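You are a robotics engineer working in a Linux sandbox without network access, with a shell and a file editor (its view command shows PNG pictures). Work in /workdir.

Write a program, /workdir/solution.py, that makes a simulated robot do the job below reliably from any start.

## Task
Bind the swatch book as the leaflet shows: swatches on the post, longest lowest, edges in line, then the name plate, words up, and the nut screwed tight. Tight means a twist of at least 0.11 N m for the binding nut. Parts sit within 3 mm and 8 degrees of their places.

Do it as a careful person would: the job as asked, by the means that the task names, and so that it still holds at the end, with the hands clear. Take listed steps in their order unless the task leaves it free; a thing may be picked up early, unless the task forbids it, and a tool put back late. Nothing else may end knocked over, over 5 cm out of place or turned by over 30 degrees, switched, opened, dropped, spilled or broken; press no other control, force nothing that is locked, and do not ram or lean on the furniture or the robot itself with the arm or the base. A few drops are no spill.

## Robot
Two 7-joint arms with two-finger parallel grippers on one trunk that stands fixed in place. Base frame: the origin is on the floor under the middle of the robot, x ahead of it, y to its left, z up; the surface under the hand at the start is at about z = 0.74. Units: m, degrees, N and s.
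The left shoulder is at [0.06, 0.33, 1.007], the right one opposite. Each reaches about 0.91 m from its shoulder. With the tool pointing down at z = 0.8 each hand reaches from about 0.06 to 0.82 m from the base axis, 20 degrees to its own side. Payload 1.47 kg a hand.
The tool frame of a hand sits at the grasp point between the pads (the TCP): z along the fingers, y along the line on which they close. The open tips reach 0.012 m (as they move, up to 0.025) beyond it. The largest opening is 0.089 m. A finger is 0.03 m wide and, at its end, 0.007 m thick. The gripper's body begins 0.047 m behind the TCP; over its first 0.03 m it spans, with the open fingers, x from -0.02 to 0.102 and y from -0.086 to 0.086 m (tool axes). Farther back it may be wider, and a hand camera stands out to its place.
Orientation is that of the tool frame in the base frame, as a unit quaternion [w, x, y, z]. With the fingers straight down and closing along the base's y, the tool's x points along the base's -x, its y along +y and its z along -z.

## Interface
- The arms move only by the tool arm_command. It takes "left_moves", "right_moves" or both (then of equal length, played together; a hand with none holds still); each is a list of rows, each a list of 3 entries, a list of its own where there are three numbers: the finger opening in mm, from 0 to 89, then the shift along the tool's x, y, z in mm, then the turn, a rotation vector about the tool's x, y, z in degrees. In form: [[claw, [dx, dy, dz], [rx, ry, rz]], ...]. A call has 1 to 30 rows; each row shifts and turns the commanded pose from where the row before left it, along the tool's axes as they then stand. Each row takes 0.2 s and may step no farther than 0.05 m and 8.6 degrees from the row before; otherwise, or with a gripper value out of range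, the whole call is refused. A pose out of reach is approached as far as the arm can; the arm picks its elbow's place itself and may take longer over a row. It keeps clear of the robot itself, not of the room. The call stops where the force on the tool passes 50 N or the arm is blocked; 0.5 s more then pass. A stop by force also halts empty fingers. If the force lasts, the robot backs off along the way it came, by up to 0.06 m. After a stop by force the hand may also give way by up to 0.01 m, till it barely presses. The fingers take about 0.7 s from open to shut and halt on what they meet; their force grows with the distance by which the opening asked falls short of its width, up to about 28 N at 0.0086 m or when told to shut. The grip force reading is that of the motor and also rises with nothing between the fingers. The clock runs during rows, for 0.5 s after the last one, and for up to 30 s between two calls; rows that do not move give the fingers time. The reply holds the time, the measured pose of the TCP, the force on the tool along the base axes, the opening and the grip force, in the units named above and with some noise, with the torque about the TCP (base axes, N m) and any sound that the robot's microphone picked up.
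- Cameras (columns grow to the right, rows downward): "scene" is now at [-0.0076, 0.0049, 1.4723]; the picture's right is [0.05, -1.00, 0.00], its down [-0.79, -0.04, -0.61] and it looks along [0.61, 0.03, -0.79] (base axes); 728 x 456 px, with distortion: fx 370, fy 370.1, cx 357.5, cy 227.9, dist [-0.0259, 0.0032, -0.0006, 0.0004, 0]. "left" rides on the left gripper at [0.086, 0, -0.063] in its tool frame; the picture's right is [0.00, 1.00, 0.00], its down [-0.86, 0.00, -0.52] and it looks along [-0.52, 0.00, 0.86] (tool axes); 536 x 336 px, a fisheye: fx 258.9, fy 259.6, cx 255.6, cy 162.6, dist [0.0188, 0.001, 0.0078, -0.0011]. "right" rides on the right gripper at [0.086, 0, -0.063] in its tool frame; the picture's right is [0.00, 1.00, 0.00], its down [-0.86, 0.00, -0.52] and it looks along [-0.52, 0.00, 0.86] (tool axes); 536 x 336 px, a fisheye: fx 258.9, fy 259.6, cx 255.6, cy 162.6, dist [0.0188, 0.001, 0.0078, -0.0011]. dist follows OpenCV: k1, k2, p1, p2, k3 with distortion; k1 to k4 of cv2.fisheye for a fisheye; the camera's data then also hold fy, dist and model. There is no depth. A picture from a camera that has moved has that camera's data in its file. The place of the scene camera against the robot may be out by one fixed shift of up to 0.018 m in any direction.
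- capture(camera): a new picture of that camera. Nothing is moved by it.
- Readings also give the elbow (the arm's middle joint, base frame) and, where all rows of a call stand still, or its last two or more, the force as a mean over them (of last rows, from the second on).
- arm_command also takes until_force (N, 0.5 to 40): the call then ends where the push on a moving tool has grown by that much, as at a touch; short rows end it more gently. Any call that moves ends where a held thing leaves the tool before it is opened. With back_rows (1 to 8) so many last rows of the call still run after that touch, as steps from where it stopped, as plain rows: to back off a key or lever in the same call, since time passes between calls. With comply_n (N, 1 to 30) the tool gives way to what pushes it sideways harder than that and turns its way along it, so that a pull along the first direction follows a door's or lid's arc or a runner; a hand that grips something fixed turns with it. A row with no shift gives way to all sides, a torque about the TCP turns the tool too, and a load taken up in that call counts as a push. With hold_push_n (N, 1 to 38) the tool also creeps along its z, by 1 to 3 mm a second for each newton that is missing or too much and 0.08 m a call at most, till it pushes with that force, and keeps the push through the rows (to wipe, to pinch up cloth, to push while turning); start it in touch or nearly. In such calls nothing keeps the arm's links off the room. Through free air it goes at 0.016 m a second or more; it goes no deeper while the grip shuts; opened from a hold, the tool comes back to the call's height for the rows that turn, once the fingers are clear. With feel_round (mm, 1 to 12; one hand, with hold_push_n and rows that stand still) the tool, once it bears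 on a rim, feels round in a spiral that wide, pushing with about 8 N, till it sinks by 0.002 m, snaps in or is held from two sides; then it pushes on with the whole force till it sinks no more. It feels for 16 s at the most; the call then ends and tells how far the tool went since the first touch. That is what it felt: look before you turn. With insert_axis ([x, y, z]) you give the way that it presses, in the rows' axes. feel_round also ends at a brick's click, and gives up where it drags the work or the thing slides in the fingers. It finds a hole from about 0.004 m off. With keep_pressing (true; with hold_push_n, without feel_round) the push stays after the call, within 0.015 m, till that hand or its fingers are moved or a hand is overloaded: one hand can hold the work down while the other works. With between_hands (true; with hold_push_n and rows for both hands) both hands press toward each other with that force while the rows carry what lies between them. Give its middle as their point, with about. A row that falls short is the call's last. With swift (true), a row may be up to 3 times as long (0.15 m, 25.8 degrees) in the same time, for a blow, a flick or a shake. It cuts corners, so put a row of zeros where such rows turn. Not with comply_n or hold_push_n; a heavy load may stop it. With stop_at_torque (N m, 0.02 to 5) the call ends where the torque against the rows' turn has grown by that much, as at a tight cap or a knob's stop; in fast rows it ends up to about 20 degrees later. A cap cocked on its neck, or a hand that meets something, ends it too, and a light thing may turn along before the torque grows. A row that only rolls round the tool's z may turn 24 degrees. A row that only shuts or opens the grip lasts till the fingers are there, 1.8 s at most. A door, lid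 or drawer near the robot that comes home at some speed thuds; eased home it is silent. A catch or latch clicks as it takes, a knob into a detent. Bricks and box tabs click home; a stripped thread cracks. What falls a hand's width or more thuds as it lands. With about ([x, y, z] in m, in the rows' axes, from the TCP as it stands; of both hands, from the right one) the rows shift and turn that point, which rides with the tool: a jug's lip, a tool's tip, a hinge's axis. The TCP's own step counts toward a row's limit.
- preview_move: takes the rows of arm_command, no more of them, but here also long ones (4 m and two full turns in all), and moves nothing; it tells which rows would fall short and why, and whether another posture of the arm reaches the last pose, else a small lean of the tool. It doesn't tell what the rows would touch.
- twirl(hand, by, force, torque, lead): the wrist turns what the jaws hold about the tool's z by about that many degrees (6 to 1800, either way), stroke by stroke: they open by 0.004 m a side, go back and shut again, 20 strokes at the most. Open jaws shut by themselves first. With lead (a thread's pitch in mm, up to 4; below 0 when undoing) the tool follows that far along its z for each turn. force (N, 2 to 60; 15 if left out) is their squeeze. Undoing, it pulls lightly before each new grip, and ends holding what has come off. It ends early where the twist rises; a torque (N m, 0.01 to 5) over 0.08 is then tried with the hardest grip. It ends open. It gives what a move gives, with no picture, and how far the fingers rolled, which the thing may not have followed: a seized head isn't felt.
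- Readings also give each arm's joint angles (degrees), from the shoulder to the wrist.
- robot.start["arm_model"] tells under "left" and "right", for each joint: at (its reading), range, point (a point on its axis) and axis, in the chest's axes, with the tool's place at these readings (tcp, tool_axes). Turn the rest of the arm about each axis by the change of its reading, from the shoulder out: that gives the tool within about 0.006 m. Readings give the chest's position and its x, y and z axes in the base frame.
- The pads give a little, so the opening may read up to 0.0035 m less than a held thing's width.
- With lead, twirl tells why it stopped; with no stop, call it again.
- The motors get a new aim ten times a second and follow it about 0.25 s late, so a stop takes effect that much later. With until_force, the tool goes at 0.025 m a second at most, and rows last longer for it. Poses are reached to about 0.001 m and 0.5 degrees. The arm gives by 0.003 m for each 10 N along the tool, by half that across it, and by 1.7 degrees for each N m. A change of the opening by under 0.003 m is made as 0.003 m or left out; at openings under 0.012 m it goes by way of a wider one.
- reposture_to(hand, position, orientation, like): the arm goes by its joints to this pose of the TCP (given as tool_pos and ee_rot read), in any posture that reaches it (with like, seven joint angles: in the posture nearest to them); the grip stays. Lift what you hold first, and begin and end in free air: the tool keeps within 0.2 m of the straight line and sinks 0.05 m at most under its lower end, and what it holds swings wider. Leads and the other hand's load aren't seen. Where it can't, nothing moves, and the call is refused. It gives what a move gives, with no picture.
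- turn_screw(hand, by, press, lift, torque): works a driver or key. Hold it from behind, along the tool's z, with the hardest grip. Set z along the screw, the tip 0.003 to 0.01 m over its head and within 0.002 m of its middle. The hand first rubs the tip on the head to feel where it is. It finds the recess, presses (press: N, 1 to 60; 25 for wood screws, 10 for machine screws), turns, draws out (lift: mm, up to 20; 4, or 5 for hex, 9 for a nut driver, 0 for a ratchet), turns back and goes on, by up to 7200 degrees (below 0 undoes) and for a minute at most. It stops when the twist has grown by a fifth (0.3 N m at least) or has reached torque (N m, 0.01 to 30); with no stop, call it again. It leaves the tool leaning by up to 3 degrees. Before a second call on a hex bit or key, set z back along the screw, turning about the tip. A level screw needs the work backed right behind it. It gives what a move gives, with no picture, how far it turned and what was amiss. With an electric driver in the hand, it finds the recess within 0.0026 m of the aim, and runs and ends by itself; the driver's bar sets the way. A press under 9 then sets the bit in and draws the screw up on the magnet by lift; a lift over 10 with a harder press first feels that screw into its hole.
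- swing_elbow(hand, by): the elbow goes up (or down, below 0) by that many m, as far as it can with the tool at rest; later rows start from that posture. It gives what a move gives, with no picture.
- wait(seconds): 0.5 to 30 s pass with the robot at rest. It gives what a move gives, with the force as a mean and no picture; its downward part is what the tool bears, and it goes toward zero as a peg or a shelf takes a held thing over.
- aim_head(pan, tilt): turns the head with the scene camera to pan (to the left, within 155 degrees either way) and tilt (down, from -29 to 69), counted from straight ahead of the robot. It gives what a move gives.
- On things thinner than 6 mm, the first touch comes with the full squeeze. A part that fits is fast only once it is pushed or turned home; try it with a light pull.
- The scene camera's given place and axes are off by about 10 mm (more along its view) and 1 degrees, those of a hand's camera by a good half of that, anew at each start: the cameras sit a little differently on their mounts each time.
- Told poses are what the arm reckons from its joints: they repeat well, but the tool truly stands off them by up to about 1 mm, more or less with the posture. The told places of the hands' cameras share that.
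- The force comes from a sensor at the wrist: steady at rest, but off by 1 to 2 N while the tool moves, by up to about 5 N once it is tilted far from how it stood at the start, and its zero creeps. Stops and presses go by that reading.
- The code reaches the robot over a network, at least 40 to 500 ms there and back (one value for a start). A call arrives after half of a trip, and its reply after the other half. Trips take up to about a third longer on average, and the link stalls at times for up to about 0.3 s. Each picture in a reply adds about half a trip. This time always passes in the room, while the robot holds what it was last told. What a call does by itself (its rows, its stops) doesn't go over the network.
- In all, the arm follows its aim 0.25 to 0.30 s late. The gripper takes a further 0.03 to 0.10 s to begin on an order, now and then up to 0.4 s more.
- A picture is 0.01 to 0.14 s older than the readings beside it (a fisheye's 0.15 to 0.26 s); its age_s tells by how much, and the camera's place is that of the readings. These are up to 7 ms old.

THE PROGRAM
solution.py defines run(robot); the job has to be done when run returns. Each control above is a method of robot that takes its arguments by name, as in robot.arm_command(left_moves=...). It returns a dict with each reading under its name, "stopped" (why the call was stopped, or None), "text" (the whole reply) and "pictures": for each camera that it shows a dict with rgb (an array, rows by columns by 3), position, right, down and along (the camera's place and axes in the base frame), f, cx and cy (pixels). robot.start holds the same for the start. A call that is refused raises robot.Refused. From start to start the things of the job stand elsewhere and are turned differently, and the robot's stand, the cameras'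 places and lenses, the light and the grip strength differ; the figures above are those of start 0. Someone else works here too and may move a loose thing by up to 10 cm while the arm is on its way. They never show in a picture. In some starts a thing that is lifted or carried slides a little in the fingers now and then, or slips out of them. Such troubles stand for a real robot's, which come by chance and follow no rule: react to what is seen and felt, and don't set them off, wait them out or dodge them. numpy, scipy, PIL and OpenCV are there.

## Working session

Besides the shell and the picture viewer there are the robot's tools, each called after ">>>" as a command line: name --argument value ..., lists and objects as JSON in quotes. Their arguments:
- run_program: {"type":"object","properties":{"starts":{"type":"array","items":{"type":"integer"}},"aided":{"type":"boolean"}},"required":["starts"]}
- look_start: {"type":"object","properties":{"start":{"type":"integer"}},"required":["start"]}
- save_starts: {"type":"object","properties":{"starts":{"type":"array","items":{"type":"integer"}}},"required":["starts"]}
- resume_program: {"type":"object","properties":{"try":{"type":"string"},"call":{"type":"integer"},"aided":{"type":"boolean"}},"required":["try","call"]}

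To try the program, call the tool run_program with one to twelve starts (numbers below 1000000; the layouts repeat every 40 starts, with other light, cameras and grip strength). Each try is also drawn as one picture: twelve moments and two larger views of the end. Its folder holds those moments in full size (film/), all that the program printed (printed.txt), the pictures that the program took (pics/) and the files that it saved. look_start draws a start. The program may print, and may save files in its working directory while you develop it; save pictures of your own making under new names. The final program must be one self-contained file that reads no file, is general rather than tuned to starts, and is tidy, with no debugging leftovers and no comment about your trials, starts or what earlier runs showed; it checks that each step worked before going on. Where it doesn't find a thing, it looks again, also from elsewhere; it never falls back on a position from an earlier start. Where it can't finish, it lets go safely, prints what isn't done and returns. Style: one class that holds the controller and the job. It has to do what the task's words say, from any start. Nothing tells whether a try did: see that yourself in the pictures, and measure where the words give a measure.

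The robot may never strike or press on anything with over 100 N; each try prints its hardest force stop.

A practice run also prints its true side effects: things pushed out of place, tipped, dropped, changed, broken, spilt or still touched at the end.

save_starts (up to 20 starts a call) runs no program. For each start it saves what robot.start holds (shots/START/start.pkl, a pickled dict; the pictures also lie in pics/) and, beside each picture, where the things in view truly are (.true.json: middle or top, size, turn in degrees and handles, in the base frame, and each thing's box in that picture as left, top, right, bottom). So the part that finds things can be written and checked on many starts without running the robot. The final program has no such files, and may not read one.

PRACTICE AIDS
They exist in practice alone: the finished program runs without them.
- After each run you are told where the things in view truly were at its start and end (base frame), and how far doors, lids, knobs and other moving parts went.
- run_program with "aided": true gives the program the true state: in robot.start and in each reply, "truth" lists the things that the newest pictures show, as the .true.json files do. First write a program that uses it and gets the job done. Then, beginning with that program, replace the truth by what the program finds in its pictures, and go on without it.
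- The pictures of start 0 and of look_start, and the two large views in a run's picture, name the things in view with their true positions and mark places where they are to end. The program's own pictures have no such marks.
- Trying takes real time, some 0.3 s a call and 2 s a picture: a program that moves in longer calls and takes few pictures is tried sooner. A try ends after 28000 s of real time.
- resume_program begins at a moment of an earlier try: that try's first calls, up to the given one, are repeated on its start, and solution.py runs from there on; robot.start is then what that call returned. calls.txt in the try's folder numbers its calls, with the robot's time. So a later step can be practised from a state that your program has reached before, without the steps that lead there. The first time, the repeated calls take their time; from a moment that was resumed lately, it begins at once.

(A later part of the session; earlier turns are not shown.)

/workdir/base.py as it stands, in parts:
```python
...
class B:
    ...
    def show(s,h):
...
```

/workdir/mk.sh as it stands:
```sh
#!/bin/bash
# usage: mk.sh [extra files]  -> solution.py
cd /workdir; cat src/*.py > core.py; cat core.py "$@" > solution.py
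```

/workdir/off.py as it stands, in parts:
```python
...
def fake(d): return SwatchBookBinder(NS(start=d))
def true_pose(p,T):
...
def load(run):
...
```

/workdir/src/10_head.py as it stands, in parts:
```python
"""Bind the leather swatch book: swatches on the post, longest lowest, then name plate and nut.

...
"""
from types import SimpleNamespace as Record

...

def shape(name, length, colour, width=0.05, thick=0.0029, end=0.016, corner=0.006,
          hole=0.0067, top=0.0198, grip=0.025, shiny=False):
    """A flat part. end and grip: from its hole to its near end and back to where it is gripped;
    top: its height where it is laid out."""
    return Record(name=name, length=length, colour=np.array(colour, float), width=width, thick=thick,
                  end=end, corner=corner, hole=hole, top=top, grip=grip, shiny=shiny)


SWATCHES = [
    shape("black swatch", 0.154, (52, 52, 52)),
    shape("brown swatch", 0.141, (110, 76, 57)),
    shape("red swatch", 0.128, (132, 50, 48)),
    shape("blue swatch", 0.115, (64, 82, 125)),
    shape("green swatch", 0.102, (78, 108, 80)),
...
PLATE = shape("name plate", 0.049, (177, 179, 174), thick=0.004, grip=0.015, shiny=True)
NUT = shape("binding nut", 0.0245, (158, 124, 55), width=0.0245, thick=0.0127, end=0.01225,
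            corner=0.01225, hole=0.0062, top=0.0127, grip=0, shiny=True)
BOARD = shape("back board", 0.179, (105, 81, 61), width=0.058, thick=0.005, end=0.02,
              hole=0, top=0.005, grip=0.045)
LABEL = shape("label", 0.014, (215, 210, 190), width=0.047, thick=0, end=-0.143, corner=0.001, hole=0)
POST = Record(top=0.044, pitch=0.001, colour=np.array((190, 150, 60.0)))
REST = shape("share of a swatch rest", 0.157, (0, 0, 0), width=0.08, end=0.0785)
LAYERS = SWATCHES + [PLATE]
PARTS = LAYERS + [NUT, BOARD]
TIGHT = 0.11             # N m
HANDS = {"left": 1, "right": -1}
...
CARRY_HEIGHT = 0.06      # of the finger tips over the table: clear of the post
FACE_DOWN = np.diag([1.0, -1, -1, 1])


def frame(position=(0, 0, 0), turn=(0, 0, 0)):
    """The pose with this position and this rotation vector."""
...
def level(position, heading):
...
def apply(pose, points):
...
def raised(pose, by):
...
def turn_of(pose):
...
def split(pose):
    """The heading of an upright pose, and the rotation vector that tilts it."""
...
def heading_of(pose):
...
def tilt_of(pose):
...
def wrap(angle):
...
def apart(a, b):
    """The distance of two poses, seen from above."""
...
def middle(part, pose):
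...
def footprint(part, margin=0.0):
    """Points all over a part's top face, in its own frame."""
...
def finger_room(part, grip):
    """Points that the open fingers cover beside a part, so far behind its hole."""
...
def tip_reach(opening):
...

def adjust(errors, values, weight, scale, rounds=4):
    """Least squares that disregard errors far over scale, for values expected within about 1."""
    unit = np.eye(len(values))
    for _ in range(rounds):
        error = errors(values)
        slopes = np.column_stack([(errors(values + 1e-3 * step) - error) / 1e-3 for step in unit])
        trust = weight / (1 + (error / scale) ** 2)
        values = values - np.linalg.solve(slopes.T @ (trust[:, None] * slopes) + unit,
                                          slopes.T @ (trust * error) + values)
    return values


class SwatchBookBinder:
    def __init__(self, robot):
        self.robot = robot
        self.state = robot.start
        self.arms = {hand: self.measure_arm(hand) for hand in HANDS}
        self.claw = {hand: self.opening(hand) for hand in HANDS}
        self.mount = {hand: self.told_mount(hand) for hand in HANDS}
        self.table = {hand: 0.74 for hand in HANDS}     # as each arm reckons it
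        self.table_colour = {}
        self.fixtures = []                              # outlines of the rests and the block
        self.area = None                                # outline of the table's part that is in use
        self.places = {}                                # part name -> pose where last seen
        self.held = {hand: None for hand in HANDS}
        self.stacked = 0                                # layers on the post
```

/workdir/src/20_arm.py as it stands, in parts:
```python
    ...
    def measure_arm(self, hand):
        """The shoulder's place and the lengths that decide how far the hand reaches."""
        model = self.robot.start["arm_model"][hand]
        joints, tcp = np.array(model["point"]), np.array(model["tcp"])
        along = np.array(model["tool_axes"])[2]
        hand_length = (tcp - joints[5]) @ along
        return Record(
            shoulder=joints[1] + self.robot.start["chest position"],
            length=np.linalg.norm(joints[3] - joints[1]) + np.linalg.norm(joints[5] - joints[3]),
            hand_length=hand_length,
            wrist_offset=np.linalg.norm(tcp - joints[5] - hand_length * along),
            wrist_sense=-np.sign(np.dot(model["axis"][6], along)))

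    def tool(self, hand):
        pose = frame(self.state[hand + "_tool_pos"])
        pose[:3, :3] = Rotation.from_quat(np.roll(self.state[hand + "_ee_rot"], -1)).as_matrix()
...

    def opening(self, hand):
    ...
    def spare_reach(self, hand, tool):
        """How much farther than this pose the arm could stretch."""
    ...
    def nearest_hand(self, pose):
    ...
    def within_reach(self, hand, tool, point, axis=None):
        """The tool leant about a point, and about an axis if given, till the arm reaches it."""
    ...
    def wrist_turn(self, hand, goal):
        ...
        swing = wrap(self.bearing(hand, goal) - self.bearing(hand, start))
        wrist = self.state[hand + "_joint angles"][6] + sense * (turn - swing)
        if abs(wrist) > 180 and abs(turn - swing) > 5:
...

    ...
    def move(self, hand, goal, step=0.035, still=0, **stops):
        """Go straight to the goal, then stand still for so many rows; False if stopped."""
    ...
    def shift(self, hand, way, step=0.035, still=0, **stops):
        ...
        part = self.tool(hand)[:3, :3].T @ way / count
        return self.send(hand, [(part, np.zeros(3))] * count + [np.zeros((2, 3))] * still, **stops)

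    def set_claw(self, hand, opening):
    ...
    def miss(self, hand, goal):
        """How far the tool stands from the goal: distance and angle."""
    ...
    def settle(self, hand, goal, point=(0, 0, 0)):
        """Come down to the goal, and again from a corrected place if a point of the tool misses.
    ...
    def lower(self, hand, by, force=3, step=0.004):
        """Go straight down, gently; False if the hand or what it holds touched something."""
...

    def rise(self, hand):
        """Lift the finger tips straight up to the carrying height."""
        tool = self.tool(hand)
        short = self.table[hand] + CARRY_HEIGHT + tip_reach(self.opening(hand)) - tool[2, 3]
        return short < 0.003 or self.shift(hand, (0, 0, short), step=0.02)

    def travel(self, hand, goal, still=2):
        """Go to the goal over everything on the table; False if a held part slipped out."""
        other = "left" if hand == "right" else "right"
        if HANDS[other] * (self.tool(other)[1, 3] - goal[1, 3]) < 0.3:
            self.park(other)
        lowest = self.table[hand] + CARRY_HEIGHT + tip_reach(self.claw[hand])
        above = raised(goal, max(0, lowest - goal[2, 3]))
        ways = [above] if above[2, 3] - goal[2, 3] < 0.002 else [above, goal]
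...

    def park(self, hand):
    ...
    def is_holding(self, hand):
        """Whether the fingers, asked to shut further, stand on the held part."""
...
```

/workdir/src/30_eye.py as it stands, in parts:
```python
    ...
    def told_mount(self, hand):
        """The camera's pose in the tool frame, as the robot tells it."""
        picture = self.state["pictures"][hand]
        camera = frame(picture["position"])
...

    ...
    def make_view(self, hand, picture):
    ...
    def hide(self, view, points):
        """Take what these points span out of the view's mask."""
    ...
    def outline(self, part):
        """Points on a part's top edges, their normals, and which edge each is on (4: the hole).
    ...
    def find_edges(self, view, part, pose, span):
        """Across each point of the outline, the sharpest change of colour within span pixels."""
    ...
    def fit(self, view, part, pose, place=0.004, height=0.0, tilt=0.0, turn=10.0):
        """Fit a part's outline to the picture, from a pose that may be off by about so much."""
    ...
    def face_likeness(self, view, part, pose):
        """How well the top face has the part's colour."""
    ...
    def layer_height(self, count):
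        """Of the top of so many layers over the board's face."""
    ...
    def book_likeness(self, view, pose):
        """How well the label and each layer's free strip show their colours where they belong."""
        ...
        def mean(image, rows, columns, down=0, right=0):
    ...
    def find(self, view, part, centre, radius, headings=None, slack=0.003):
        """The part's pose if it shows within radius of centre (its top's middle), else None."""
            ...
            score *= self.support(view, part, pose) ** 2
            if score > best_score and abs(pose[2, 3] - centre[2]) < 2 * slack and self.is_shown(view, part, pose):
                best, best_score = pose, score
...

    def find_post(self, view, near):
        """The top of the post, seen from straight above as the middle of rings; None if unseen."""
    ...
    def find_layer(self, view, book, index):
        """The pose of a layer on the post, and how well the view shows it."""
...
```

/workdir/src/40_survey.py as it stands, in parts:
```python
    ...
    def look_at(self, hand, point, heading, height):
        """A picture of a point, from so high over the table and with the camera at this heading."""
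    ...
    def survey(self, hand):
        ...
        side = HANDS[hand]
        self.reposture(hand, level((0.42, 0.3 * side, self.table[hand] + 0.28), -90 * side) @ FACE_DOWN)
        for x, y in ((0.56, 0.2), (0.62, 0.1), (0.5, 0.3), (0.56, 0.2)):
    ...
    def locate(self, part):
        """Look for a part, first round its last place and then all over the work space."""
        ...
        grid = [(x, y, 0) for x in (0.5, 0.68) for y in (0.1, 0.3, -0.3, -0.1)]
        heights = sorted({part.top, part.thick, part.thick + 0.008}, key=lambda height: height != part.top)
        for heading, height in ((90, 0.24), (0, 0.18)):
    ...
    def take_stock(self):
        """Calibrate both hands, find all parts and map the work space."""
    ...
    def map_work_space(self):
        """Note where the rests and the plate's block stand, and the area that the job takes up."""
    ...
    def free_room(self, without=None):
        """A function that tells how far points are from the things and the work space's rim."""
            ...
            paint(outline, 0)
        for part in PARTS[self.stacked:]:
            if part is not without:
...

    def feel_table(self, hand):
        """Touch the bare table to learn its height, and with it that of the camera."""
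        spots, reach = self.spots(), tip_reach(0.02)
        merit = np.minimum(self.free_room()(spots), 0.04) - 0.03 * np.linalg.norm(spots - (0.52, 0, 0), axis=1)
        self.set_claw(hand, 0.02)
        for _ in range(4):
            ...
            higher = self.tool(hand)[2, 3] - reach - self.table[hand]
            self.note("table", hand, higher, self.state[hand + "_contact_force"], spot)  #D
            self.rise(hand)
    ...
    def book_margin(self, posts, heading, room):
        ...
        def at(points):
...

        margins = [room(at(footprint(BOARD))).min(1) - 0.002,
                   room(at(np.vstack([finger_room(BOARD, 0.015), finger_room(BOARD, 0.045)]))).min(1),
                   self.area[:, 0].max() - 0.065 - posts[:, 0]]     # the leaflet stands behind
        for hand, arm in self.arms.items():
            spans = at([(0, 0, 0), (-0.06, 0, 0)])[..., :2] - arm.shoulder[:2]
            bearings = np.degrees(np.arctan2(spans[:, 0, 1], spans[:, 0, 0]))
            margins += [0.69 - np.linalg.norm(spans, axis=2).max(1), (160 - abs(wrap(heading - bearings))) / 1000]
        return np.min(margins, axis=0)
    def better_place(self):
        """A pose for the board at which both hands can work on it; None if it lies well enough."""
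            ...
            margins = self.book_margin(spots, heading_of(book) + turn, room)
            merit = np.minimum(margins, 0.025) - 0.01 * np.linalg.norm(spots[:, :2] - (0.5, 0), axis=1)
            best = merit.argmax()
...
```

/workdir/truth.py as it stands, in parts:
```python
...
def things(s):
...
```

View /workdir/v/lay0.png

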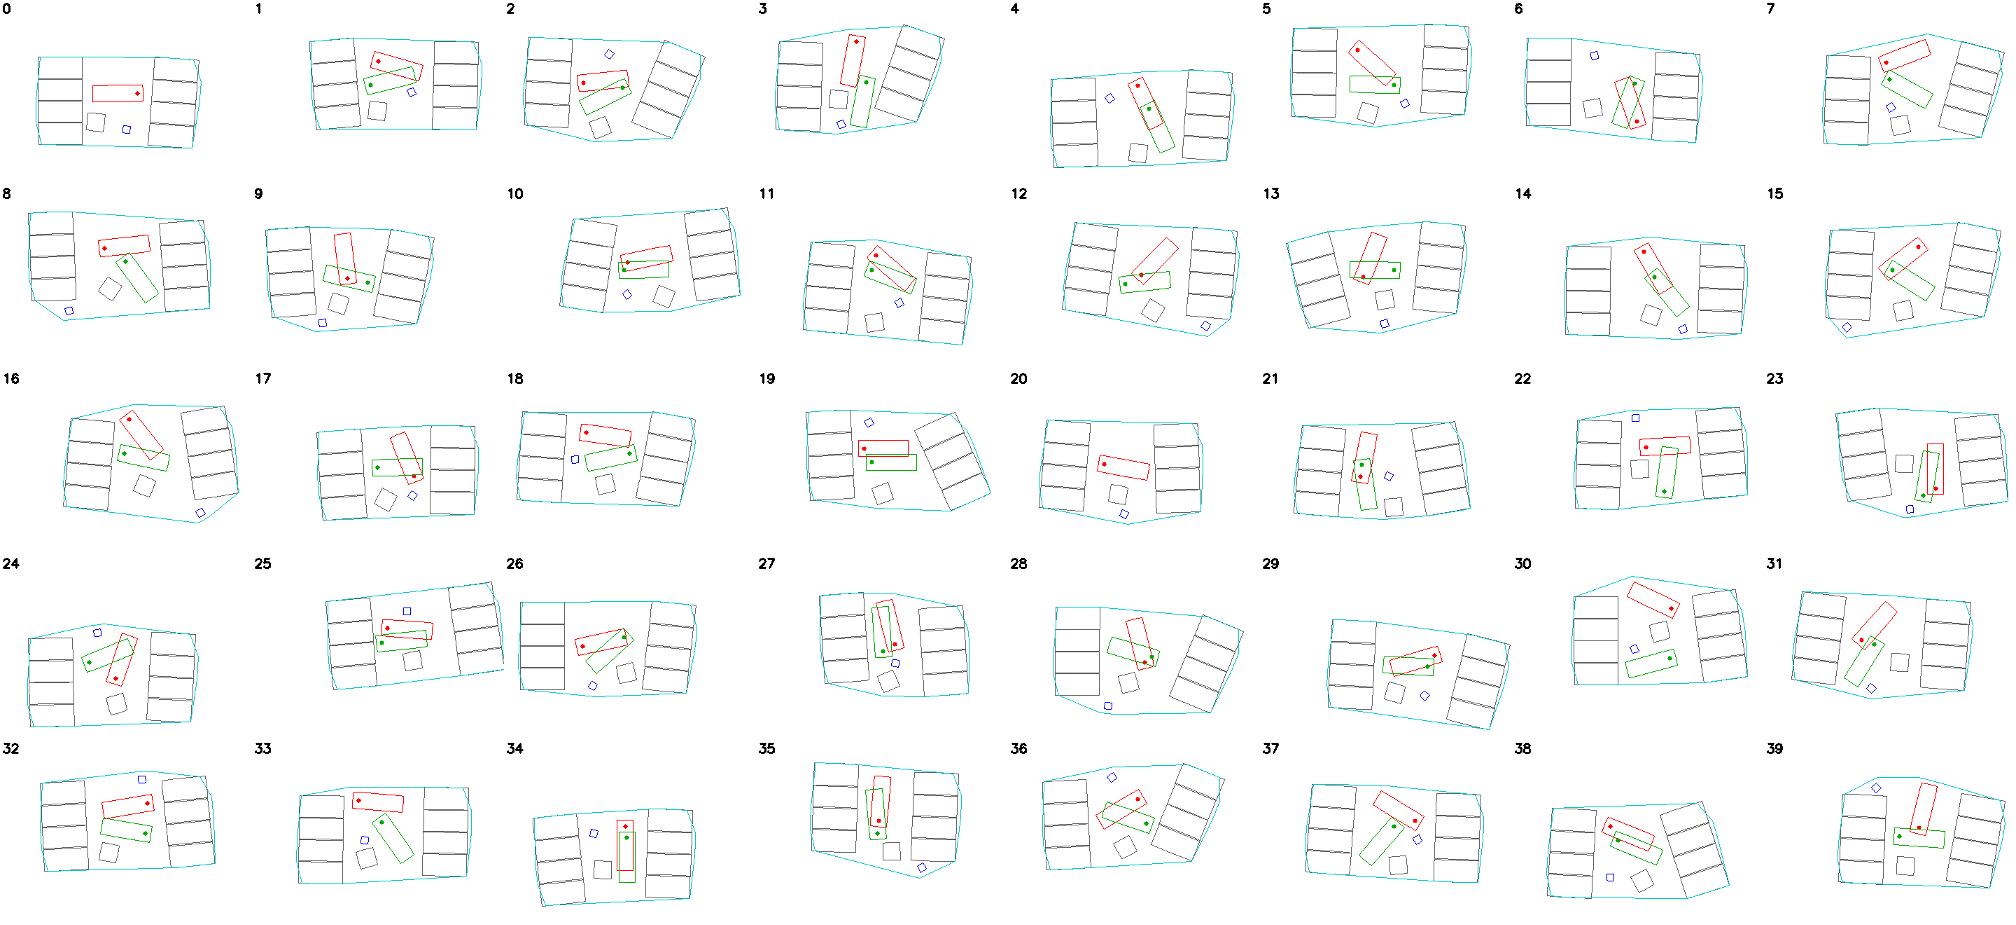

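```bash
cd /workdir && cat > src/50_job.py <<'E'

    # -------------------------------------------------------------- handling

    def grasp_pose(self, hand, part, pose, grip):
        """The tool's pose with the fingers at the part's long sides and the camera at its near end."""
        point, reach = apply(pose, (-grip, 0, -part.thick / 2)), tip_reach(part.width)
        tool = self.within_reach(hand, pose @ frame((-grip, 0, reach - part.thick / 2)) @ FACE_DOWN, point)
        tips = finger_tips(tool, part.width)[..., 2]
        floor = self.table[hand] + (0.002 if part is NUT else 0.0007)
        return raised(tool, max(point[2] - part.thick / 2 - 0.0015 - tips.mean(1).max(), floor - tips.min()))

    def choose_grasp(self, part, goal):
        """The hand, the part's pose and the place of the grip that leave the most room and reach."""
        pose, room = self.places[part.name], self.free_room(without=part)
        if part in LAYERS:
            return self.nearest_hand(pose), pose, part.grip + (0, 0, 0.015, -0.01)[self.misses % 4]
        grips = np.arange(0.02, 0.13, 0.005) if part is BOARD else [0]
        poses = [level(pose[:3, 3], heading) for heading in range(0, 360, 15)] if part is NUT else [pose]

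        def merit(option):
            hand, pose, grip = option
            ends = [pose] if goal is None or part is NUT else [pose, goal]
            tools = [end @ frame((-grip, 0, 0.02)) @ FACE_DOWN for end in ends]
            wrist = max(abs(wrap(heading_of(end) - self.bearing(hand, end))) for end in ends)
            spare = min(self.spare_reach(hand, tool) for tool in tools)
            return (min(0.008, *(room(apply(end, finger_room(part, grip))).min() for end in ends))
                    + 0.2 * min(0.03, spare) + 0.01 * spare - 0.05 * abs(grip - part.grip)
                    - 0.1 * max(0, apply(pose, (0.06 - grip, 0, 0))[0] - self.area[:, 0].max())
                    - 1e-5 * wrist - 1e-4 * max(0, wrist - 150))

        return max(itertools.product(HANDS, poses, grips), key=merit)

    def pick(self, part, goal=None):
        """Look at the part and take it up; returns the hand, or None if the part was not got."""
        hand, pose, grip = self.choose_grasp(part, goal)
        self.set_claw(hand, part.width + 0.014)
        tool = self.grasp_pose(hand, part, pose, grip)
        height = self.table[hand] + CARRY_HEIGHT + 0.025
        if part is BOARD:
            self.inspect(hand)
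            found = self.places[part.name]
        else:
            self.travel(hand, raised(tool, height - tool[2, 3]), still=3)
            view = self.look(hand)
            found = self.find(view, part, middle(part, pose), 0.02, heading_of(pose) + np.arange(-8, 9, 4))
            if found is None:
                self.note("NOT FOUND", part.name)  #D
                self.locate(part)
                return None
            self.places[part.name] = found = level(found[:3, 3], heading_of(pose)) if part is NUT else found
            self.note("seen", part.name, 1000 * (found - pose)[:3, 3], heading_of(found) - heading_of(pose), self.support(view, part, found))  #D
        if apart(found, pose) > 0.015:
            self.note("MOVED", part.name)  #D
            return None
        tool = self.grasp_pose(hand, part, found, grip)
        self.travel(hand, raised(tool, height - tool[2, 3]), still=1)
        self.lower(hand, self.tool(hand)[2, 3] - tool[2, 3])
        self.note("at pick", 1000 * (self.tool(hand) - tool)[:3, 3], "lean", tilt_of(tool @ FACE_DOWN), "grip", grip)  #D
        if self.tool(hand)[2, 3] - tool[2, 3] < 0.002:
            self.set_claw(hand, part.width - 0.006)
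            pose = FACE_DOWN @ np.linalg.inv(self.tool(hand)) @ found
            self.held[hand] = Record(part=part, pose=FACE_DOWN @ frame(pose[:3, 3], split(pose)[1]))
            self.note("gripped", part.name, self.opening(hand), self.state[hand + "_gripper_force"], 1000 * self.held[hand].pose[:3, 3], self.state[hand + "_contact_force"])  #D
            if self.is_holding(hand) and self.rise(hand) and self.is_holding(hand):
                return hand
        self.note("PICK MISSED", part.name, self.opening(hand))  #D
        self.misses += 1
        self.release(hand)
        return None

    def release(self, hand):
        """Open the fingers a little and lift them off."""
        if self.held[hand]:
            self.places[self.held[hand].part.name] = self.upright(hand)
            self.set_claw(hand, self.held[hand].part.width + 0.012)
            self.held[hand] = None
        self.rise(hand)

    def upright(self, hand):
        """Where the held part would lie if the hand let it go now."""
        held = self.held[hand]
        pose = self.tool(hand) @ held.pose
        return level((*pose[:2, 3], self.places[held.part.name][2, 3]), heading_of(pose))

    def put_down(self, hand, pose):
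        """Carry the held part to a pose, lower it till it bears, and let it go."""
        tool = pose @ np.linalg.inv(self.held[hand].pose)
        lift = max(0.01, self.carrying_height(hand) - tool[2, 3])
        if self.is_holding(hand) and self.travel(hand, raised(tool, lift), still=1):
            self.lower(hand, lift + 0.002, force=2.5)
        self.release(hand)

    def see_held(self, view):
        """Measure how the part sits in the fingers, and mask it out; False if it does not show."""
        held, fingers = self.held[view.hand], view.tool @ FACE_DOWN
        depth = held.pose[2, 3]
        for side in (1, -1):
            self.hide(view, apply(fingers, [(x, side * y, -depth) for x in (0.012, -0.13) for y in (0.015, 0.04)]))

        def shown(pose):
            return self.support(view, held.part, pose, (0, 4, 4) if held.part is NUT else (0, 1, 3, 4, 4))

        expected = view.tool @ held.pose
        pose = self.fit(view, held.part, expected, place=0.002, height=0.0005, tilt=0.3, turn=0)
        self.note("held", 1000 * (np.linalg.inv(view.tool) @ pose)[:3, 3], np.array([self.support(view, held.part, pose, [e]) for e in range(5)]))  #D
        if shown(pose) < 0.85:
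            slides = [expected @ frame((x, 0, z)) for x in np.arange(-0.012, 0.013, 0.004) for z in (0.002, -0.002)]
            loose = max((self.fit(view, held.part, slid, place=0.003, height=0.003, tilt=4, turn=1)
                         for slid in slides), key=shown)
            self.note("SLID?", shown(pose), shown(loose), 1000 * (np.linalg.inv(view.tool) @ loose)[:3, 3], turn_of(np.linalg.inv(fingers) @ loose))  #D
            if shown(loose) > shown(pose) + 0.1:
                pose = loose
        good = shown(pose) > 0.55
        if good:
            held.pose = np.linalg.inv(view.tool) @ pose
        points = self.outline(held.part)[0]
        self.hide(view, apply(pose, np.vstack([points, points - (0, 0, held.part.thick)])))
        return good

    # -------------------------------------------------------------- stacking

    def inspect(self, hand):
        """Look at the book from above and note where it lies; returns the view."""
        for _ in range(4):
            book = self.places[BOARD.name]
            view = self.look_at(hand, middle(BOARD, book), heading_of(book), 0.19)
            centre = np.array([*middle(BOARD, book)[:2], self.table[hand] + BOARD.top])
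            found = self.find(view, BOARD, centre, 0.02, heading_of(book) + np.arange(-8, 9, 4), slack=0.0003)
            if found is not None:
                self.places[BOARD.name] = found
                self.note("book", 1000 * (found - book)[:3, 3], heading_of(found), self.support(view, BOARD, found), self.book_likeness(view, found))  #D
                return view
            self.note("BOOK NOT FOUND")  #D
            self.locate(BOARD)
        raise RuntimeError("the book does not show clearly")

    def bring_book(self):
        """Move the board if the hands cannot both work on it where it lies."""
        for _ in range(6):
            if self.book_place is not None and apart(self.book_place, self.places[BOARD.name]) < 0.008:
                return
            goal = self.better_place()
            if goal is None:
                self.book_place = self.places[BOARD.name]
            elif hand := self.pick(BOARD, goal):
                self.put_down(hand, goal)
                self.inspect(hand)
        raise RuntimeError("the board could not be brought within reach")

    def bring_nut(self):
        """Lay the nut nearer if a hand has to lean to reach it."""
        for _ in range(6):
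            hand, pose, grip = self.choose_grasp(NUT, None)
            if tilt_of(self.grasp_pose(hand, NUT, pose, grip) @ FACE_DOWN) < 1:
                return
            spots = self.spots()
            spot = spots[self.bareness(spots).argmax()]
            if hand := self.pick(NUT):
                self.put_down(hand, level(spot + (0, 0, pose[2, 3]), heading_of(self.upright(hand))))
        raise RuntimeError("the nut could not be brought within reach")

    def thread(self, hand):
        """Put the held part's hole over the post and slide it down; False if it did not go on."""
        held, book = self.held[hand], self.places[BOARD.name]
        part, camera = held.part, self.mount[hand][:3, 3]
        heading = self.bearing(hand, book) if part is NUT else heading_of(book)
        top = np.array([*book[:2, 3], self.table[hand] + POST.top])
        for _ in range(4):
            above = 0.004 - camera[0], camera[1], self.carrying_height(hand) - top[2]
            lookout = level(top, heading) @ frame(above) @ FACE_DOWN
            if not self.travel(hand, self.within_reach(hand, lookout, apply(lookout, camera)), still=3):
                return False
            view = self.look(hand)
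            if not self.see_held(view) or (top := self.find_post(view, top)) is None:
                return False
            hole = held.pose[:3, 3]
            hover = level(top + (0, 0, part.thick + 0.002), heading) @ np.linalg.inv(held.pose)
            if not self.settle(hand, hover, hole):
                return False
            self.note("hover", 1000 * (apply(self.tool(hand), hole) - top))  #D
            if not self.lower(hand, 0.006, step=0.001) and part is NUT and self.is_holding(hand):
                self.send(hand, [STILL] * 3, hold_push_n=4, feel_round=3)
            depth = top[2] + part.thick - apply(self.tool(hand), hole)[2]
            self.note("through", 1000 * depth, 1000 * (apply(self.tool(hand), hole) - top), self.state[hand + "_contact_force"])  #D
            if depth > 0.003:
                self.slide_down(hand)
                return True
        return False

    def slide_down(self, hand):
        """Lower the threaded part till the finger tips near the stack, or the nut meets its thread."""
        part = self.held[hand].part
        if part is NUT:
            self.lower(hand, 0.003, step=0.001)
            return
        floor = self.table[hand] + BOARD.thick + self.layer_height(self.stacked) + 0.0007
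        angles = np.radians(np.arange(0, 361, 45))
        circle = [(0, 0, 0), *((0.0007 * np.cos(a), 0.0007 * np.sin(a), 0.0005) for a in angles), (0, 0, 0.0005)]
        for _ in range(5):
            left = finger_tips(self.tool(hand), part.width)[..., 2].min() - floor
            if left < 0.001 or self.lower(hand, left, step=0.003) or not self.is_holding(hand):
                break
            # It has caught on the step under the thread: circling under a light push frees it.
            self.send(hand, [(step, np.zeros(3)) for step in np.diff(circle, axis=0)])
        self.note("down", 1000 * (finger_tips(self.tool(hand), part.width)[..., 2].min() - floor), self.state[hand + "_contact_force"])  #D

    def is_on_post(self, view, part):
        """Whether the view shows the part on the post, right on top of the stack."""
        book = self.places[BOARD.name]
        if part is NUT:
            return self.find_nut(view) is not None
        pose, support = self.find_layer(view, book, self.stacked)
        self.note("layer", part.name, 1000 * (np.linalg.inv(book) @ pose)[:3, 3], wrap(heading_of(pose) - heading_of(book)), support, self.support(view, part, pose, [2]), self.face_likeness(view, part, pose))  #D
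        return (apart(pose, book) < 0.003 and support > 0.55 and self.support(view, part, pose, [2]) > 0.5
                and self.face_likeness(view, part, pose) > 0.15)

    def add(self, part):
        """Put the next part on the post, trying again till the camera shows it there."""
        self.misses = 0
        for _ in range(10):
            self.bring_book()
            if part is NUT:
                self.bring_nut()
            if not (hand := self.pick(part)):
                continue
            if self.thread(hand):
                self.release(hand)
            else:
                self.note("THREAD FAILED", part.name, self.opening(hand))  #D
                self.put_down(hand, self.places[part.name])
            if self.is_on_post(self.inspect(hand), part):
                self.stacked += 1
                return
            self.note("NOT ON POST", part.name)  #D
            self.locate(part)
        raise RuntimeError(f"the {part.name} did not go onto the post")

    # --------------------------------------------------------------- binding

    def out_of_line(self, view):
        """The names of the layers whose middles stand over 2 mm or 4 degrees off the board's line."""
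        book, names = self.places[BOARD.name], []
        for index, part in enumerate(LAYERS):
            turn, support = self.layer_turn(view, book, index)
            self.note("line", part.name, turn, support)  #D
            if support < 0.3 or abs(turn) > min(4, np.degrees(0.002 / (part.length / 2 - part.end))):
                names.append(part.name)
        return names

    def square_up(self, hand):
        """Close the fingers on the sides of the stack, which brings all its edges in line."""
        width = SWATCHES[0].width
        tool = self.places[BOARD.name] @ frame((-0.02, 0, tip_reach(width) + 0.001)) @ FACE_DOWN
        self.set_claw(hand, 0.08)
        self.travel(hand, raised(tool, self.carrying_height(hand) - tool[2, 3]))
        self.settle(hand, raised(tool, 0.04))
        if self.lower(hand, self.tool(hand)[2, 3] - tool[2, 3]):
            self.set_claw(hand, width - 0.004)
            self.note("squared", self.opening(hand), 1000 * (self.tool(hand) - tool)[:3, 3], self.state[hand + "_contact_force"])  #D
            self.set_claw(hand, 0.07)
        self.rise(hand)

    def steady(self, hand):
        """Press on the label with shut fingers, leaning away from the other arm; False if it is not felt."""
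        label = apply(self.places[BOARD.name], (LABEL.end - 0.008, 0, 0))
        label[2] = self.table[hand] + BOARD.top
        tool = level(label, -70 * HANDS[hand]) @ frame(turn=(0, -35, 0)) @ FACE_DOWN @ frame((0.015, 0, -tip_reach(0)))
        tool = self.within_reach(hand, tool, label)
        self.set_claw(hand, 0)
        self.move(hand, raised(tool, 0.07), still=1)
        distance, angle = self.miss(hand, raised(tool, 0.07))
        touched = distance < 0.004 and angle < 3 and not self.lower(hand, 0.074, step=0.003)
        self.note("steady", distance, angle, touched, 1000 * (self.tool(hand) - tool)[:3, 3], self.state[hand + "_joint angles"])  #D
        return touched and self.miss(hand, tool)[0] < 0.004 and self.send(
            hand, [STILL] * 3, hold_push_n=10, keep_pressing=True,
            insert_axis=(-self.tool(hand)[2, :3]).tolist())

    def roll(self, hand, by, sink=0.0, still=0, **stops):
        """Turn the tool about its z, clockwise from above, sinking so far meanwhile; False if stopped."""
        count = int(abs(by) / 22) + 1
        return self.send(hand, [((0, 0, sink / count), (0, 0, by / count))] * count + [STILL] * still, **stops)

    def tighten(self, hand):
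        """Turn the nut in small steps till the fingers slip on it; returns the twist that it bore."""
        zero, twists = self.state[hand + "_torque"][2], [0, 0]
        self.set_claw(hand, 0)
        while len(twists) < 12 and sorted(twists)[-2] < 1.5 * TIGHT:
            self.roll(hand, 10, still=3)
            twists.append(self.state[hand + "_torque"][2] - zero)
            if twists[-1] > 2.2 * TIGHT:
                return twists[-1]
        self.note("twists", np.array(twists))  #D
        return sorted(twists)[-2]

    def screw(self, hand, helper):
        """Screw the nut down stroke by stroke while the other hand holds the board; returns the twist."""
        book = self.places[BOARD.name]
        bearing = self.bearing(hand, book)
        heading = bearing + wrap(heading_of(book) - bearing)
        first = min(heading + 115, bearing + 165)       # the camera keeps off the helper's side
        stroke = first - max(heading - 115, bearing - 165)
        height = self.table[hand] + BOARD.thick + self.layer_height(len(LAYERS)) + 0.005 + tip_reach(NUT.width)
        self.set_claw(hand, NUT.width + 0.012)
        self.park(helper)
        self.travel(hand, level((*book[:2, 3], height + 0.035), first) @ FACE_DOWN)
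        nut = self.find_nut(self.look(hand)) if self.steady(helper) else None
        if nut is None:
            return 0
        tool = level((*nut[:2, 3], height), first) @ FACE_DOWN
        if not (self.settle(hand, raised(tool, 0.02)) and self.lower(hand, 0.02)):
            return 0
        seated, twist = False, 0
        for _ in range(int(11 * 360 / stroke)):
            if seated:
                twist = self.tighten(hand)
                if twist > 1.15 * TIGHT:
                    break
                seated = False
            else:
                self.set_claw(hand, 0)
                if abs(self.opening(hand) - NUT.width) > 0.0025:
                    break
                tool[:2, 3] = self.tool(hand)[:2, 3] if False else tool[:2, 3]  #D
                seated = not self.roll(hand, stroke, 2 * POST.pitch * stroke / 360, stop_at_torque=0.08)
                self.note("stroke", seated, np.round(1000 * (self.tool(hand) - tool)[:3, 3], 1), self.state[hand + "_contact_force"], self.state[hand + "_torque"], self.state[helper + "_contact_force"], self.state[hand + "_joint angles"][6])  #D
            self.set_claw(hand, NUT.width + 0.009)
            self.roll(hand, -((first - heading_of(self.tool(hand) @ FACE_DOWN) + 30) % 360 - 30))
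            if self.miss(hand, tool)[0] > 0.001:
                self.move(hand, tool)
        self.set_claw(hand, NUT.width + 0.012)
        return twist

    def bind(self):
        """Square the stack and screw the nut tight; returns the twist."""
        for _ in range(4):
            self.bring_book()
            helper = "left" if heading_of(self.places[BOARD.name]) < 0 else "right"
            hand = other_hand(helper)
            self.inspect(hand)
            self.square_up(hand)
            view = self.inspect(hand)
            if self.find_nut(view) is None:
                self.stacked = len(LAYERS)
                self.locate(NUT)
                self.add(NUT)
                continue
            twist = self.screw(hand, helper)
            self.rise(hand)
            self.park(helper)
            view = self.inspect(hand)
            nut, crooked = self.find_nut(view), self.out_of_line(view)
            gap = None if nut is None else nut[2, 3] - NUT.thick - self.places[BOARD.name][2, 3] - self.layer_height(len(LAYERS))
            self.note("bound", twist, gap, crooked)  #D
            if twist > TIGHT and gap is not None and gap < 0.004 and not crooked:
                return twist
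        raise RuntimeError(f"twist {twist:.2f} N m, out of line: {', '.join(crooked) or 'none'}")

    def clear_hands(self):
        """Put down what is held and take both hands away from the work."""
        for hand in HANDS:
            try:
                if self.held[hand]:
                    self.put_down(hand, self.places[self.held[hand].part.name])
                self.set_claw(hand, max(self.opening(hand) + 0.008, self.claw[hand]))
                self.park(hand)
            except (RuntimeError, self.robot.Refused) as trouble:
                print(f"The {hand} hand is not clear: {trouble}")

    def run(self):
        try:
            self.take_stock()
            for part in LAYERS + [NUT]:
                self.add(part)
            print(f"The book is bound; the nut bore a twist of {self.bind():.2f} N m.")
        except (RuntimeError, self.robot.Refused) as trouble:
            left = [f"{part.name} on the post" for part in PARTS[self.stacked:-1]] + ["edges in line, nut tight"]
            print(f"Stopped: {trouble}. Not done: {', '.join(left)}.")
        self.clear_hands()


def run(robot):
    SwatchBookBinder(robot).run()
E
python3 - <<'E'
def sub(f,a,b,n=1):
    s=open(f).read(); assert a in s,(f,a); open(f,'w').write(s.replace(a,b))
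H,A,Y,S='src/10_head.py','src/20_arm.py','src/30_eye.py','src/40_survey.py'
sub(H,'from types import','import itertools\nfrom types import')
sub(H,'FACE_DOWN = np.diag([1.0, -1, -1, 1])\n','FACE_DOWN = np.diag([1.0, -1, -1, 1])\nSTILL = np.zeros((2, 3))\n')
sub(H,'''def adjust(''','''def finger_tips(tool, opening):
    """The two inner corners of each finger's tip."""
    return apply(tool, [[(x, side * opening / 2, tip_reach(opening)) for x in (-0.015, 0.015)] for side in (1, -1)])


def other_hand(hand):
    return "left" if hand == "right" else "right"


def adjust(''')
sub(H,'''        self.stacked = 0                                # layers on the post
''','''        self.book_place = None                          # where the board was found to lie well
        self.stacked = 0                                # parts on the post
        self.misses = 0                                 # failed grasps of the present part
''')
sub(H,'''def shape(name, length''','''class Shape(Record):
    __eq__, __hash__ = object.__eq__, object.__hash__


def shape(name, length''') if False else None
sub(A,'[np.zeros((2, 3))]','[STILL]')
sub(A,'''    def rise(self, hand):
        """Lift the finger tips straight up to the carrying height."""
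        tool = self.tool(hand)
        short = self.table[hand] + CARRY_HEIGHT + tip_reach(self.opening(hand)) - tool[2, 3]
''','''    def carrying_height(self, hand):
        """Of the TCP, so that the hand passes over the post, or the held board over the rests."""
        board = self.held[hand] and self.held[hand].part is BOARD
        return self.table[hand] + tip_reach(self.opening(hand)) + (0.03 if board else CARRY_HEIGHT)

    def rise(self, hand):
        """Lift the hand straight up to the carrying height."""
        short = self.carrying_height(hand) - self.tool(hand)[2, 3]
''')
sub(A,'''other = "left" if hand == "right" else "right"''','other = other_hand(hand)')
sub(A,'''        lowest = self.table[hand] + CARRY_HEIGHT + tip_reach(self.claw[hand])
        above = raised(goal, max(0, lowest - goal[2, 3]))''','''        above = raised(goal, max(0, self.carrying_height(hand) - goal[2, 3]))''')
sub(Y,'''abs(pose[2, 3] - centre[2]) < 2 * slack and''','''abs(pose[2, 3] - centre[2]) < 2 * slack + 0.002 and''')
open(Y,'a').write('''
    def layer_turn(self, view, book, index):
        """How far a layer in the stack is turned about the post, by its free end, and how well that shows."""
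        part, pose = LAYERS[index], raised(book, self.layer_height(index + 1))
        free_end = part.end - part.length + (0.03 if part is PLATE else 0.012)

        def shown(turn):
            found = self.find_edges(view, part, pose @ level((0, 0, 0), turn), 2)
            hits = found.sharp * np.exp(-found.offset ** 2)
            return hits[found.seen & (found.points[:, 0] < free_end)].sum() / (found.points[:, 0] < free_end).sum()

        turn = max(sorted(np.degrees(0.0005 / part.length) * np.arange(-20, 21), key=abs), key=shown)
        return turn, shown(turn)

    def find_nut(self, view):
        """The pose of the nut on the post; None if it does not show there."""
        book = self.places[BOARD.name]
        down = self.layer_height(len(LAYERS)) + NUT.thick
        poses = [self.fit(view, NUT, raised(book, down + gap), place=0.003, height=0.002) for gap in (0, 0.003, 0.006)]
        pose = max(poses, key=lambda option: self.support(view, NUT, option, range(5)))
        self.note("nut", 1000 * (pose - raised(book, down))[:3, 3], np.array([self.support(view, NUT, pose, [e]) for e in range(5)]), self.face_likeness(view, NUT, pose))  #D
        shown = self.support(view, NUT, pose) > 0.55 and self.face_likeness(view, NUT, pose) > 0.2
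        return pose if shown and apart(pose, book) < 0.004 else None
''')
sub(S,'''    def feel_table(self, hand):''','''    def bareness(self, spots):
        """How well spots suit as a bare place near the middle of the work space."""
        return np.minimum(self.free_room()(spots), 0.04) - 0.03 * np.linalg.norm(spots - (0.52, 0, 0), axis=1)

    def feel_table(self, hand):''')
sub(S,'''        merit = np.minimum(self.free_room()(spots), 0.04) - 0.03 * np.linalg.norm(spots - (0.52, 0, 0), axis=1)
''','''        merit = self.bareness(spots)
''')
sub(S,'for part in PARTS[self.stacked:]:','for part in PARTS[self.stacked:]:')
sub(S,'''[room(at(footprint(BOARD))).min(1) - 0.002,
                   room(at(np.vstack([finger_room(BOARD, 0.015), finger_room(BOARD, 0.045)]))).min(1),
                   self.area[:, 0].max() - 0.065 - posts[:, 0]]''','''[room(at(np.vstack([footprint(BOARD), finger_room(BOARD, 0.025)]))).min(1),
                   self.area[:, 0].max() - 0.06 - posts[:, 0]]''')
sub(S,'(-0.06, 0, 0)','(-0.03, 0, 0)');sub(S,'0.69 - np','0.695 - np');sub(S,'(160 - abs','(165 - abs')
sub(S,'np.minimum(margins, 0.025)','np.minimum(margins, 0.02)');sub(S,'4e-5','7e-5')
sub(S,'''heights = sorted({part.top, part.thick, part.thick + 0.008}, key=lambda height: height != part.top)''','''heights = [part.top] if part is BOARD else [part.top, *(part.thick + np.arange(0, 0.03, 0.008))]''')
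sub('src/50_job.py','''                tool[:2, 3] = self.tool(hand)[:2, 3] if False else tool[:2, 3]  #D\n''','')
sub('src/50_job.py','if part in LAYERS:','if part is not NUT and part is not BOARD:')
E
cat > dev.py <<'E'


import pickle, time, traceback
np.set_printoptions(precision=2, suppress=True, linewidth=200)
KEYS = {p.name: ('s%d' % round(p.length * 1000) if 'swatch' in p.name else p.name) for p in PARTS}
class Dev(SwatchBookBinder):
    def __init__(s, robot):
        s.log = open('dev.txt', 'w'); s.shots = []; s.truth = robot.start.get('truth'); s.known = {}
        s.t0 = time.time()
        super().__init__(robot)
    def note(s, *a):
        print('%.0f' % s.state['time'], *[np.round(x, 4) if isinstance(x, float) else x for x in a], file=s.log, flush=True)
    def look(s, hand):
        r = s.robot.capture(camera=hand); s.truth = r.get('truth')
        v = s.make_view(hand, r['pictures'][hand])
        tag = '/'.join(f.name for f in traceback.extract_stack()[-4:-1])
        s.shots.append(dict(hand=hand, tag=tag, pic=r['pictures'][hand], state={k: x for k, x in s.state.items() if k not in ('pictures', 'truth', 'text', 'arm_model')}, truth=s.truth,
                            mount=s.mount[hand].copy(), table=s.table[hand], stacked=s.stacked, places=dict(s.places), held=s.held[hand] and Record(**s.held[hand].__dict__), colour=dict(s.table_colour), claw=dict(s.claw)))
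        ch = []
        for x in s.truth or []:
            if 'size' not in x: continue
            k = x['name']
            if k == 'leather swatch': k = 's%d' % round(1000 * max(x['size'][:2]))
            elif k == 'swatch rest': k = 'restL' if x['centre'][1] > 0 else 'restR'
            now = np.array([*(1000 * np.array(x['centre'])), x['yaw'], x['tilt']])
            if k in s.known and (abs(now - s.known[k])[[0, 1, 2, 4]].max() > 3 or abs(wrap(now[3] - s.known[k][3])) > 3): ch.append('%s%s' % (k, np.round(now).astype(int).tolist())); s.known[k] = now
            s.known.setdefault(k, now)
        s.note('look', len(s.shots) - 1, hand, tag, 'j', *np.round(s.state[hand + '_joint angles']).astype(int), *ch)
        return v
    def reposture(s, hand, goal):
        s.note('reposture', hand, goal[:3, 3], s.state[hand + '_joint angles']); super().reposture(hand, goal)
    def send(s, hand, rows, **k):
        r = super().send(hand, rows, **k)
        if not r: s.note('stop', hand, traceback.extract_stack()[-3].name, s.state['stopped'].split(':', 1)[-1][:70], 'F', s.state[hand + '_contact_force'], 'p', s.state[hand + '_tool_pos'])
        for l in s.state['text'].split('\n'):
            if any(w in l for w in ('sound', 'thud', 'crack', 'click', 'short', 'heard', 'microphone')): s.note('TEXT', l[:200])
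        return r
    def dump(s):
        st = {k: x for k, x in s.robot.start.items()}
        pickle.dump(dict(shots=s.shots, start=st, me={k: x for k, x in s.__dict__.items() if k not in ('robot', 'log', 'shots', 'state')}), open('dev.pkl', 'wb'))
        s.note('end real', time.time() - s.t0, 'cpu', time.process_time())
    def tr(s, hand, t=''):
        T = s.robot.capture(camera=hand).get('truth') or []
        s.note(t, 'tcp', np.round(1000 * s.tool(hand)[:3, 3], 1), 'hd %.0f' % heading_of(s.tool(hand) @ FACE_DOWN), 'F', s.state[hand + '_contact_force'], 'T', s.state[hand + '_torque'], 'w', s.opening(hand),
               [(x['name'][-5:], [round(1000 * c) for c in x['centre']], x['yaw'], x['tilt']) for x in T if x['name'] in ('binding nut', 'back board', 'name plate')])
E
cat > r1.py <<'E'
def run(robot):
    b = Dev(robot)
    try:
        b.run()
    finally:
        b.dump()
E
export OMP_NUM_THREADS=1 OPENBLAS_NUM_THREADS=1; ./mk.sh dev.py r1.py; python3 -m pyflakes solution.py 2>&1 | head; cat > t_grasp.py <<'E'
from off import *
for s in range(40):
    d=pickle.load(open(f'shots/{s}/start.pkl','rb'));b=fake(d);T=things(s);out=[]
    b.note=lambda *a:out.append(a)
    for p in PARTS: b.places[p.name]=true_pose(p,T)
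    b.map_work_space();g=b.better_place();o='%d now %.3f new %.3f turn %d'%(s,*out[0][1:4])
    if g is not None:
        h,pose,grip=b.choose_grasp(BOARD,g);room=b.free_room(BOARD)
        o+=' %s grip %.3f lean %.0f room %.3f %.3f spare %.3f'%(h,grip,tilt_of(b.grasp_pose(h,BOARD,pose,grip)@FACE_DOWN),room(apply(pose,finger_room(BOARD,grip))).min(),room(apply(g,finger_room(BOARD,grip))).min(),b.spare_reach(h,g@frame((-grip,0,.02))@FACE_DOWN))
        b.places[BOARD.name]=g
    h,pose,grip=b.choose_grasp(NUT,None)
    o+=' | nut %s hd %.0f lean %.0f room %.3f'%(h,heading_of(pose),tilt_of(b.grasp_pose(h,NUT,pose,0)@FACE_DOWN),b.free_room(NUT)(apply(pose,finger_room(NUT,0))).min())
    o+=' | plate room %.3f'%min(np.linalg.norm(apply(b.places[PLATE.name],finger_room(PLATE,.015))[:,None,:2]-apply(b.places[BOARD.name],footprint(BOARD))[None,:,:2],axis=2).min(),1)
    print(o)
E
python3 t_grasp.py
```

```text
python3.13: No module named pyflakes
0 now 0.031 new 0.020 turn 0 | nut right hd 45 lean 0 room 0.051 | plate room 0.032
1 now -0.034 new 0.020 turn 30 right grip 0.045 lean 0 room 0.046 0.030 spare 0.077 | nut right hd 15 lean 0 room 0.017 | plate room 0.029
2 now -0.055 new 0.019 turn 20 left grip 0.045 lean 0 room 0.050 0.032 spare 0.150 | nut left hd -15 lean 0 room 0.066 | plate room 0.027
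3 now -0.131 new 0.008 turn 0 left grip 0.055 lean 0 room 0.062 0.008 spare 0.152 | nut left hd -60 lean 0 room 0.009 | plate room 0.027
4 now -0.004 new 0.020 turn 0 right grip 0.045 lean 0 room 0.056 0.045 spare 0.231 | nut left hd -30 lean 0 room 0.019 | plate room 0.024
5 now -0.110 new 0.022 turn 50 left grip 0.065 lean 0 room 0.084 0.031 spare 0.071 | nut right hd 30 lean 0 room 0.022 | plate room 0.024
6 now 0.004 new 0.020 turn -20 | nut left hd -15 lean 0 room 0.054 | plate room 0.075
7 now -0.037 new 0.021 turn 0 right grip 0.045 lean 1 room 0.018 0.042 spare 0.094 | nut right hd 30 lean 0 room 0.015 | plate room 0.067
8 now -0.058 new 0.020 turn -60 left grip 0.025 lean 0 room 0.060 0.021 spare 0.068 | nut left hd -15 lean 0 room 0.016 | plate room 0.027
9 now -0.016 new 0.017 turn 0 left grip 0.045 lean 0 room 0.074 0.051 spare 0.128 | nut left hd -15 lean 0 room 0.010 | plate room 0.009
10 now 0.008 new 0.021 turn 0 | nut left hd -30 lean 0 room 0.043 | plate room 0.080
11 now -0.006 new 0.021 turn 10 right grip 0.045 lean 0 room 0.034 0.064 spare 0.093 | nut right hd 45 lean 0 room 0.008 | plate room 0.100
12 now -0.005 new 0.022 turn -30 right grip 0.045 lean 0 room 0.079 0.010 spare 0.141 | nut right hd 0 lean 0 room 0.012 | plate room 0.033
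13 now -0.011 new 0.020 turn -40 right grip 0.040 lean 0 room 0.057 0.020 spare 0.064 | nut left hd -45 lean 0 room 0.022 | plate room 0.034
14 now -0.020 new 0.021 turn 0 right grip 0.045 lean 0 room 0.054 0.030 spare 0.188 | nut right hd 30 lean 0 room 0.020 | plate room 0.020
15 now -0.077 new 0.020 turn -60 right grip 0.045 lean 0 room 0.056 0.022 spare 0.148 | nut left hd -15 lean 0 room 0.008 | plate room 0.034
16 now -0.069 new 0.021 turn 20 right grip 0.060 lean 0 room 0.050 0.013 spare 0.123 | nut right hd 15 lean 0 room 0.029 | plate room 0.014
17 now -0.014 new 0.020 turn 40 left grip 0.045 lean 0 room 0.030 0.050 spare 0.070 | nut right hd 30 lean 0 room 0.024 | plate room 0.058
18 now -0.106 new 0.017 turn 100 left grip 0.045 lean 0 room 0.034 0.026 spare 0.086 | nut left hd -15 lean 0 room 0.010 | plate room 0.027
19 now -0.007 new 0.022 turn 0 right grip 0.045 lean 0 room 0.036 0.018 spare 0.114 | nut left hd -45 lean 4 room 0.034 | plate room 0.028
20 now 0.014 new 0.020 turn 10 | nut left hd -30 lean 0 room 0.010 | plate room 0.029
21 now 0.001 new 0.020 turn 20 | nut right hd 30 lean 0 room 0.036 | plate room 0.093
22 now -0.008 new 0.014 turn 0 right grip 0.045 lean 0 room 0.024 0.012 spare 0.231 | nut left hd -60 lean 10 room 0.034 | plate room 0.005
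23 now 0.006 new 0.020 turn -10 | nut right hd 30 lean 0 room 0.053 | plate room 0.060
24 now 0.002 new 0.021 turn 20 | nut left hd -60 lean 0 room 0.052 | plate room 0.022
25 now -0.020 new 0.017 turn 10 right grip 0.045 lean 0 room 0.008 0.009 spare 0.108 | nut right hd 15 lean 0 room 0.044 | plate room 0.013
26 now -0.037 new 0.021 turn 10 left grip 0.040 lean 0 room 0.070 0.008 spare 0.169 | nut left hd -30 lean 0 room 0.036 | plate room 0.016
27 now -0.001 new 0.015 turn -20 left grip 0.045 lean 0 room 0.045 0.030 spare 0.034 | nut right hd 0 lean 0 room 0.012 | plate room 0.054
28 now 0.002 new 0.020 turn -10 | nut left hd -30 lean 0 room 0.019 | plate room 0.024
29 now -0.015 new 0.023 turn -10 right grip 0.045 lean 0 room 0.065 0.039 spare 0.202 | nut right hd 30 lean 0 room 0.043 | plate room 0.024
30 now -0.111 new 0.020 turn 30 right grip 0.020 lean 1 room 0.008 0.020 spare 0.203 | nut left hd -30 lean 0 room 0.012 | plate room 0.054
31 now -0.014 new 0.020 turn -20 left grip 0.035 lean 0 room 0.050 0.012 spare 0.110 | nut left hd -30 lean 0 room 0.074 | plate room 0.025
32 now -0.058 new 0.020 turn 0 right grip 0.045 lean 0 room 0.035 0.032 spare 0.075 | nut right hd 60 lean 12 room 0.049 | plate room 0.020
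33 now -0.063 new 0.022 turn 0 right grip 0.115 lean 0 room 0.012 0.050 spare 0.117 | nut left hd 0 lean 0 room 0.012 | plate room 0.059
34 now 0.001 new 0.021 turn 0 | nut left hd -15 lean 0 room 0.022 | plate room 0.029
35 now 0.005 new 0.015 turn 0 | nut right hd 0 lean 0 room 0.008 | plate room 0.047
36 now -0.040 new 0.020 turn -40 left grip 0.050 lean 0 room 0.057 0.020 spare 0.069 | nut left hd -45 lean 12 room 0.064 | plate room 0.031
37 now -0.023 new 0.020 turn 10 right grip 0.045 lean 0 room 0.050 0.066 spare 0.090 | nut right hd 30 lean 0 room 0.008 | plate room 0.052
38 now -0.003 new 0.023 turn 0 right grip 0.045 lean 0 room 0.046 0.046 spare 0.137 | nut left hd -30 lean 0 room 0.032 | plate room 0.024
39 now -0.029 new 0.019 turn 10 right grip 0.045 lean 0 room 0.080 0.026 spare 0.127 | nut left hd -15 lean 7 room 0.008 | plate room 0.014
```

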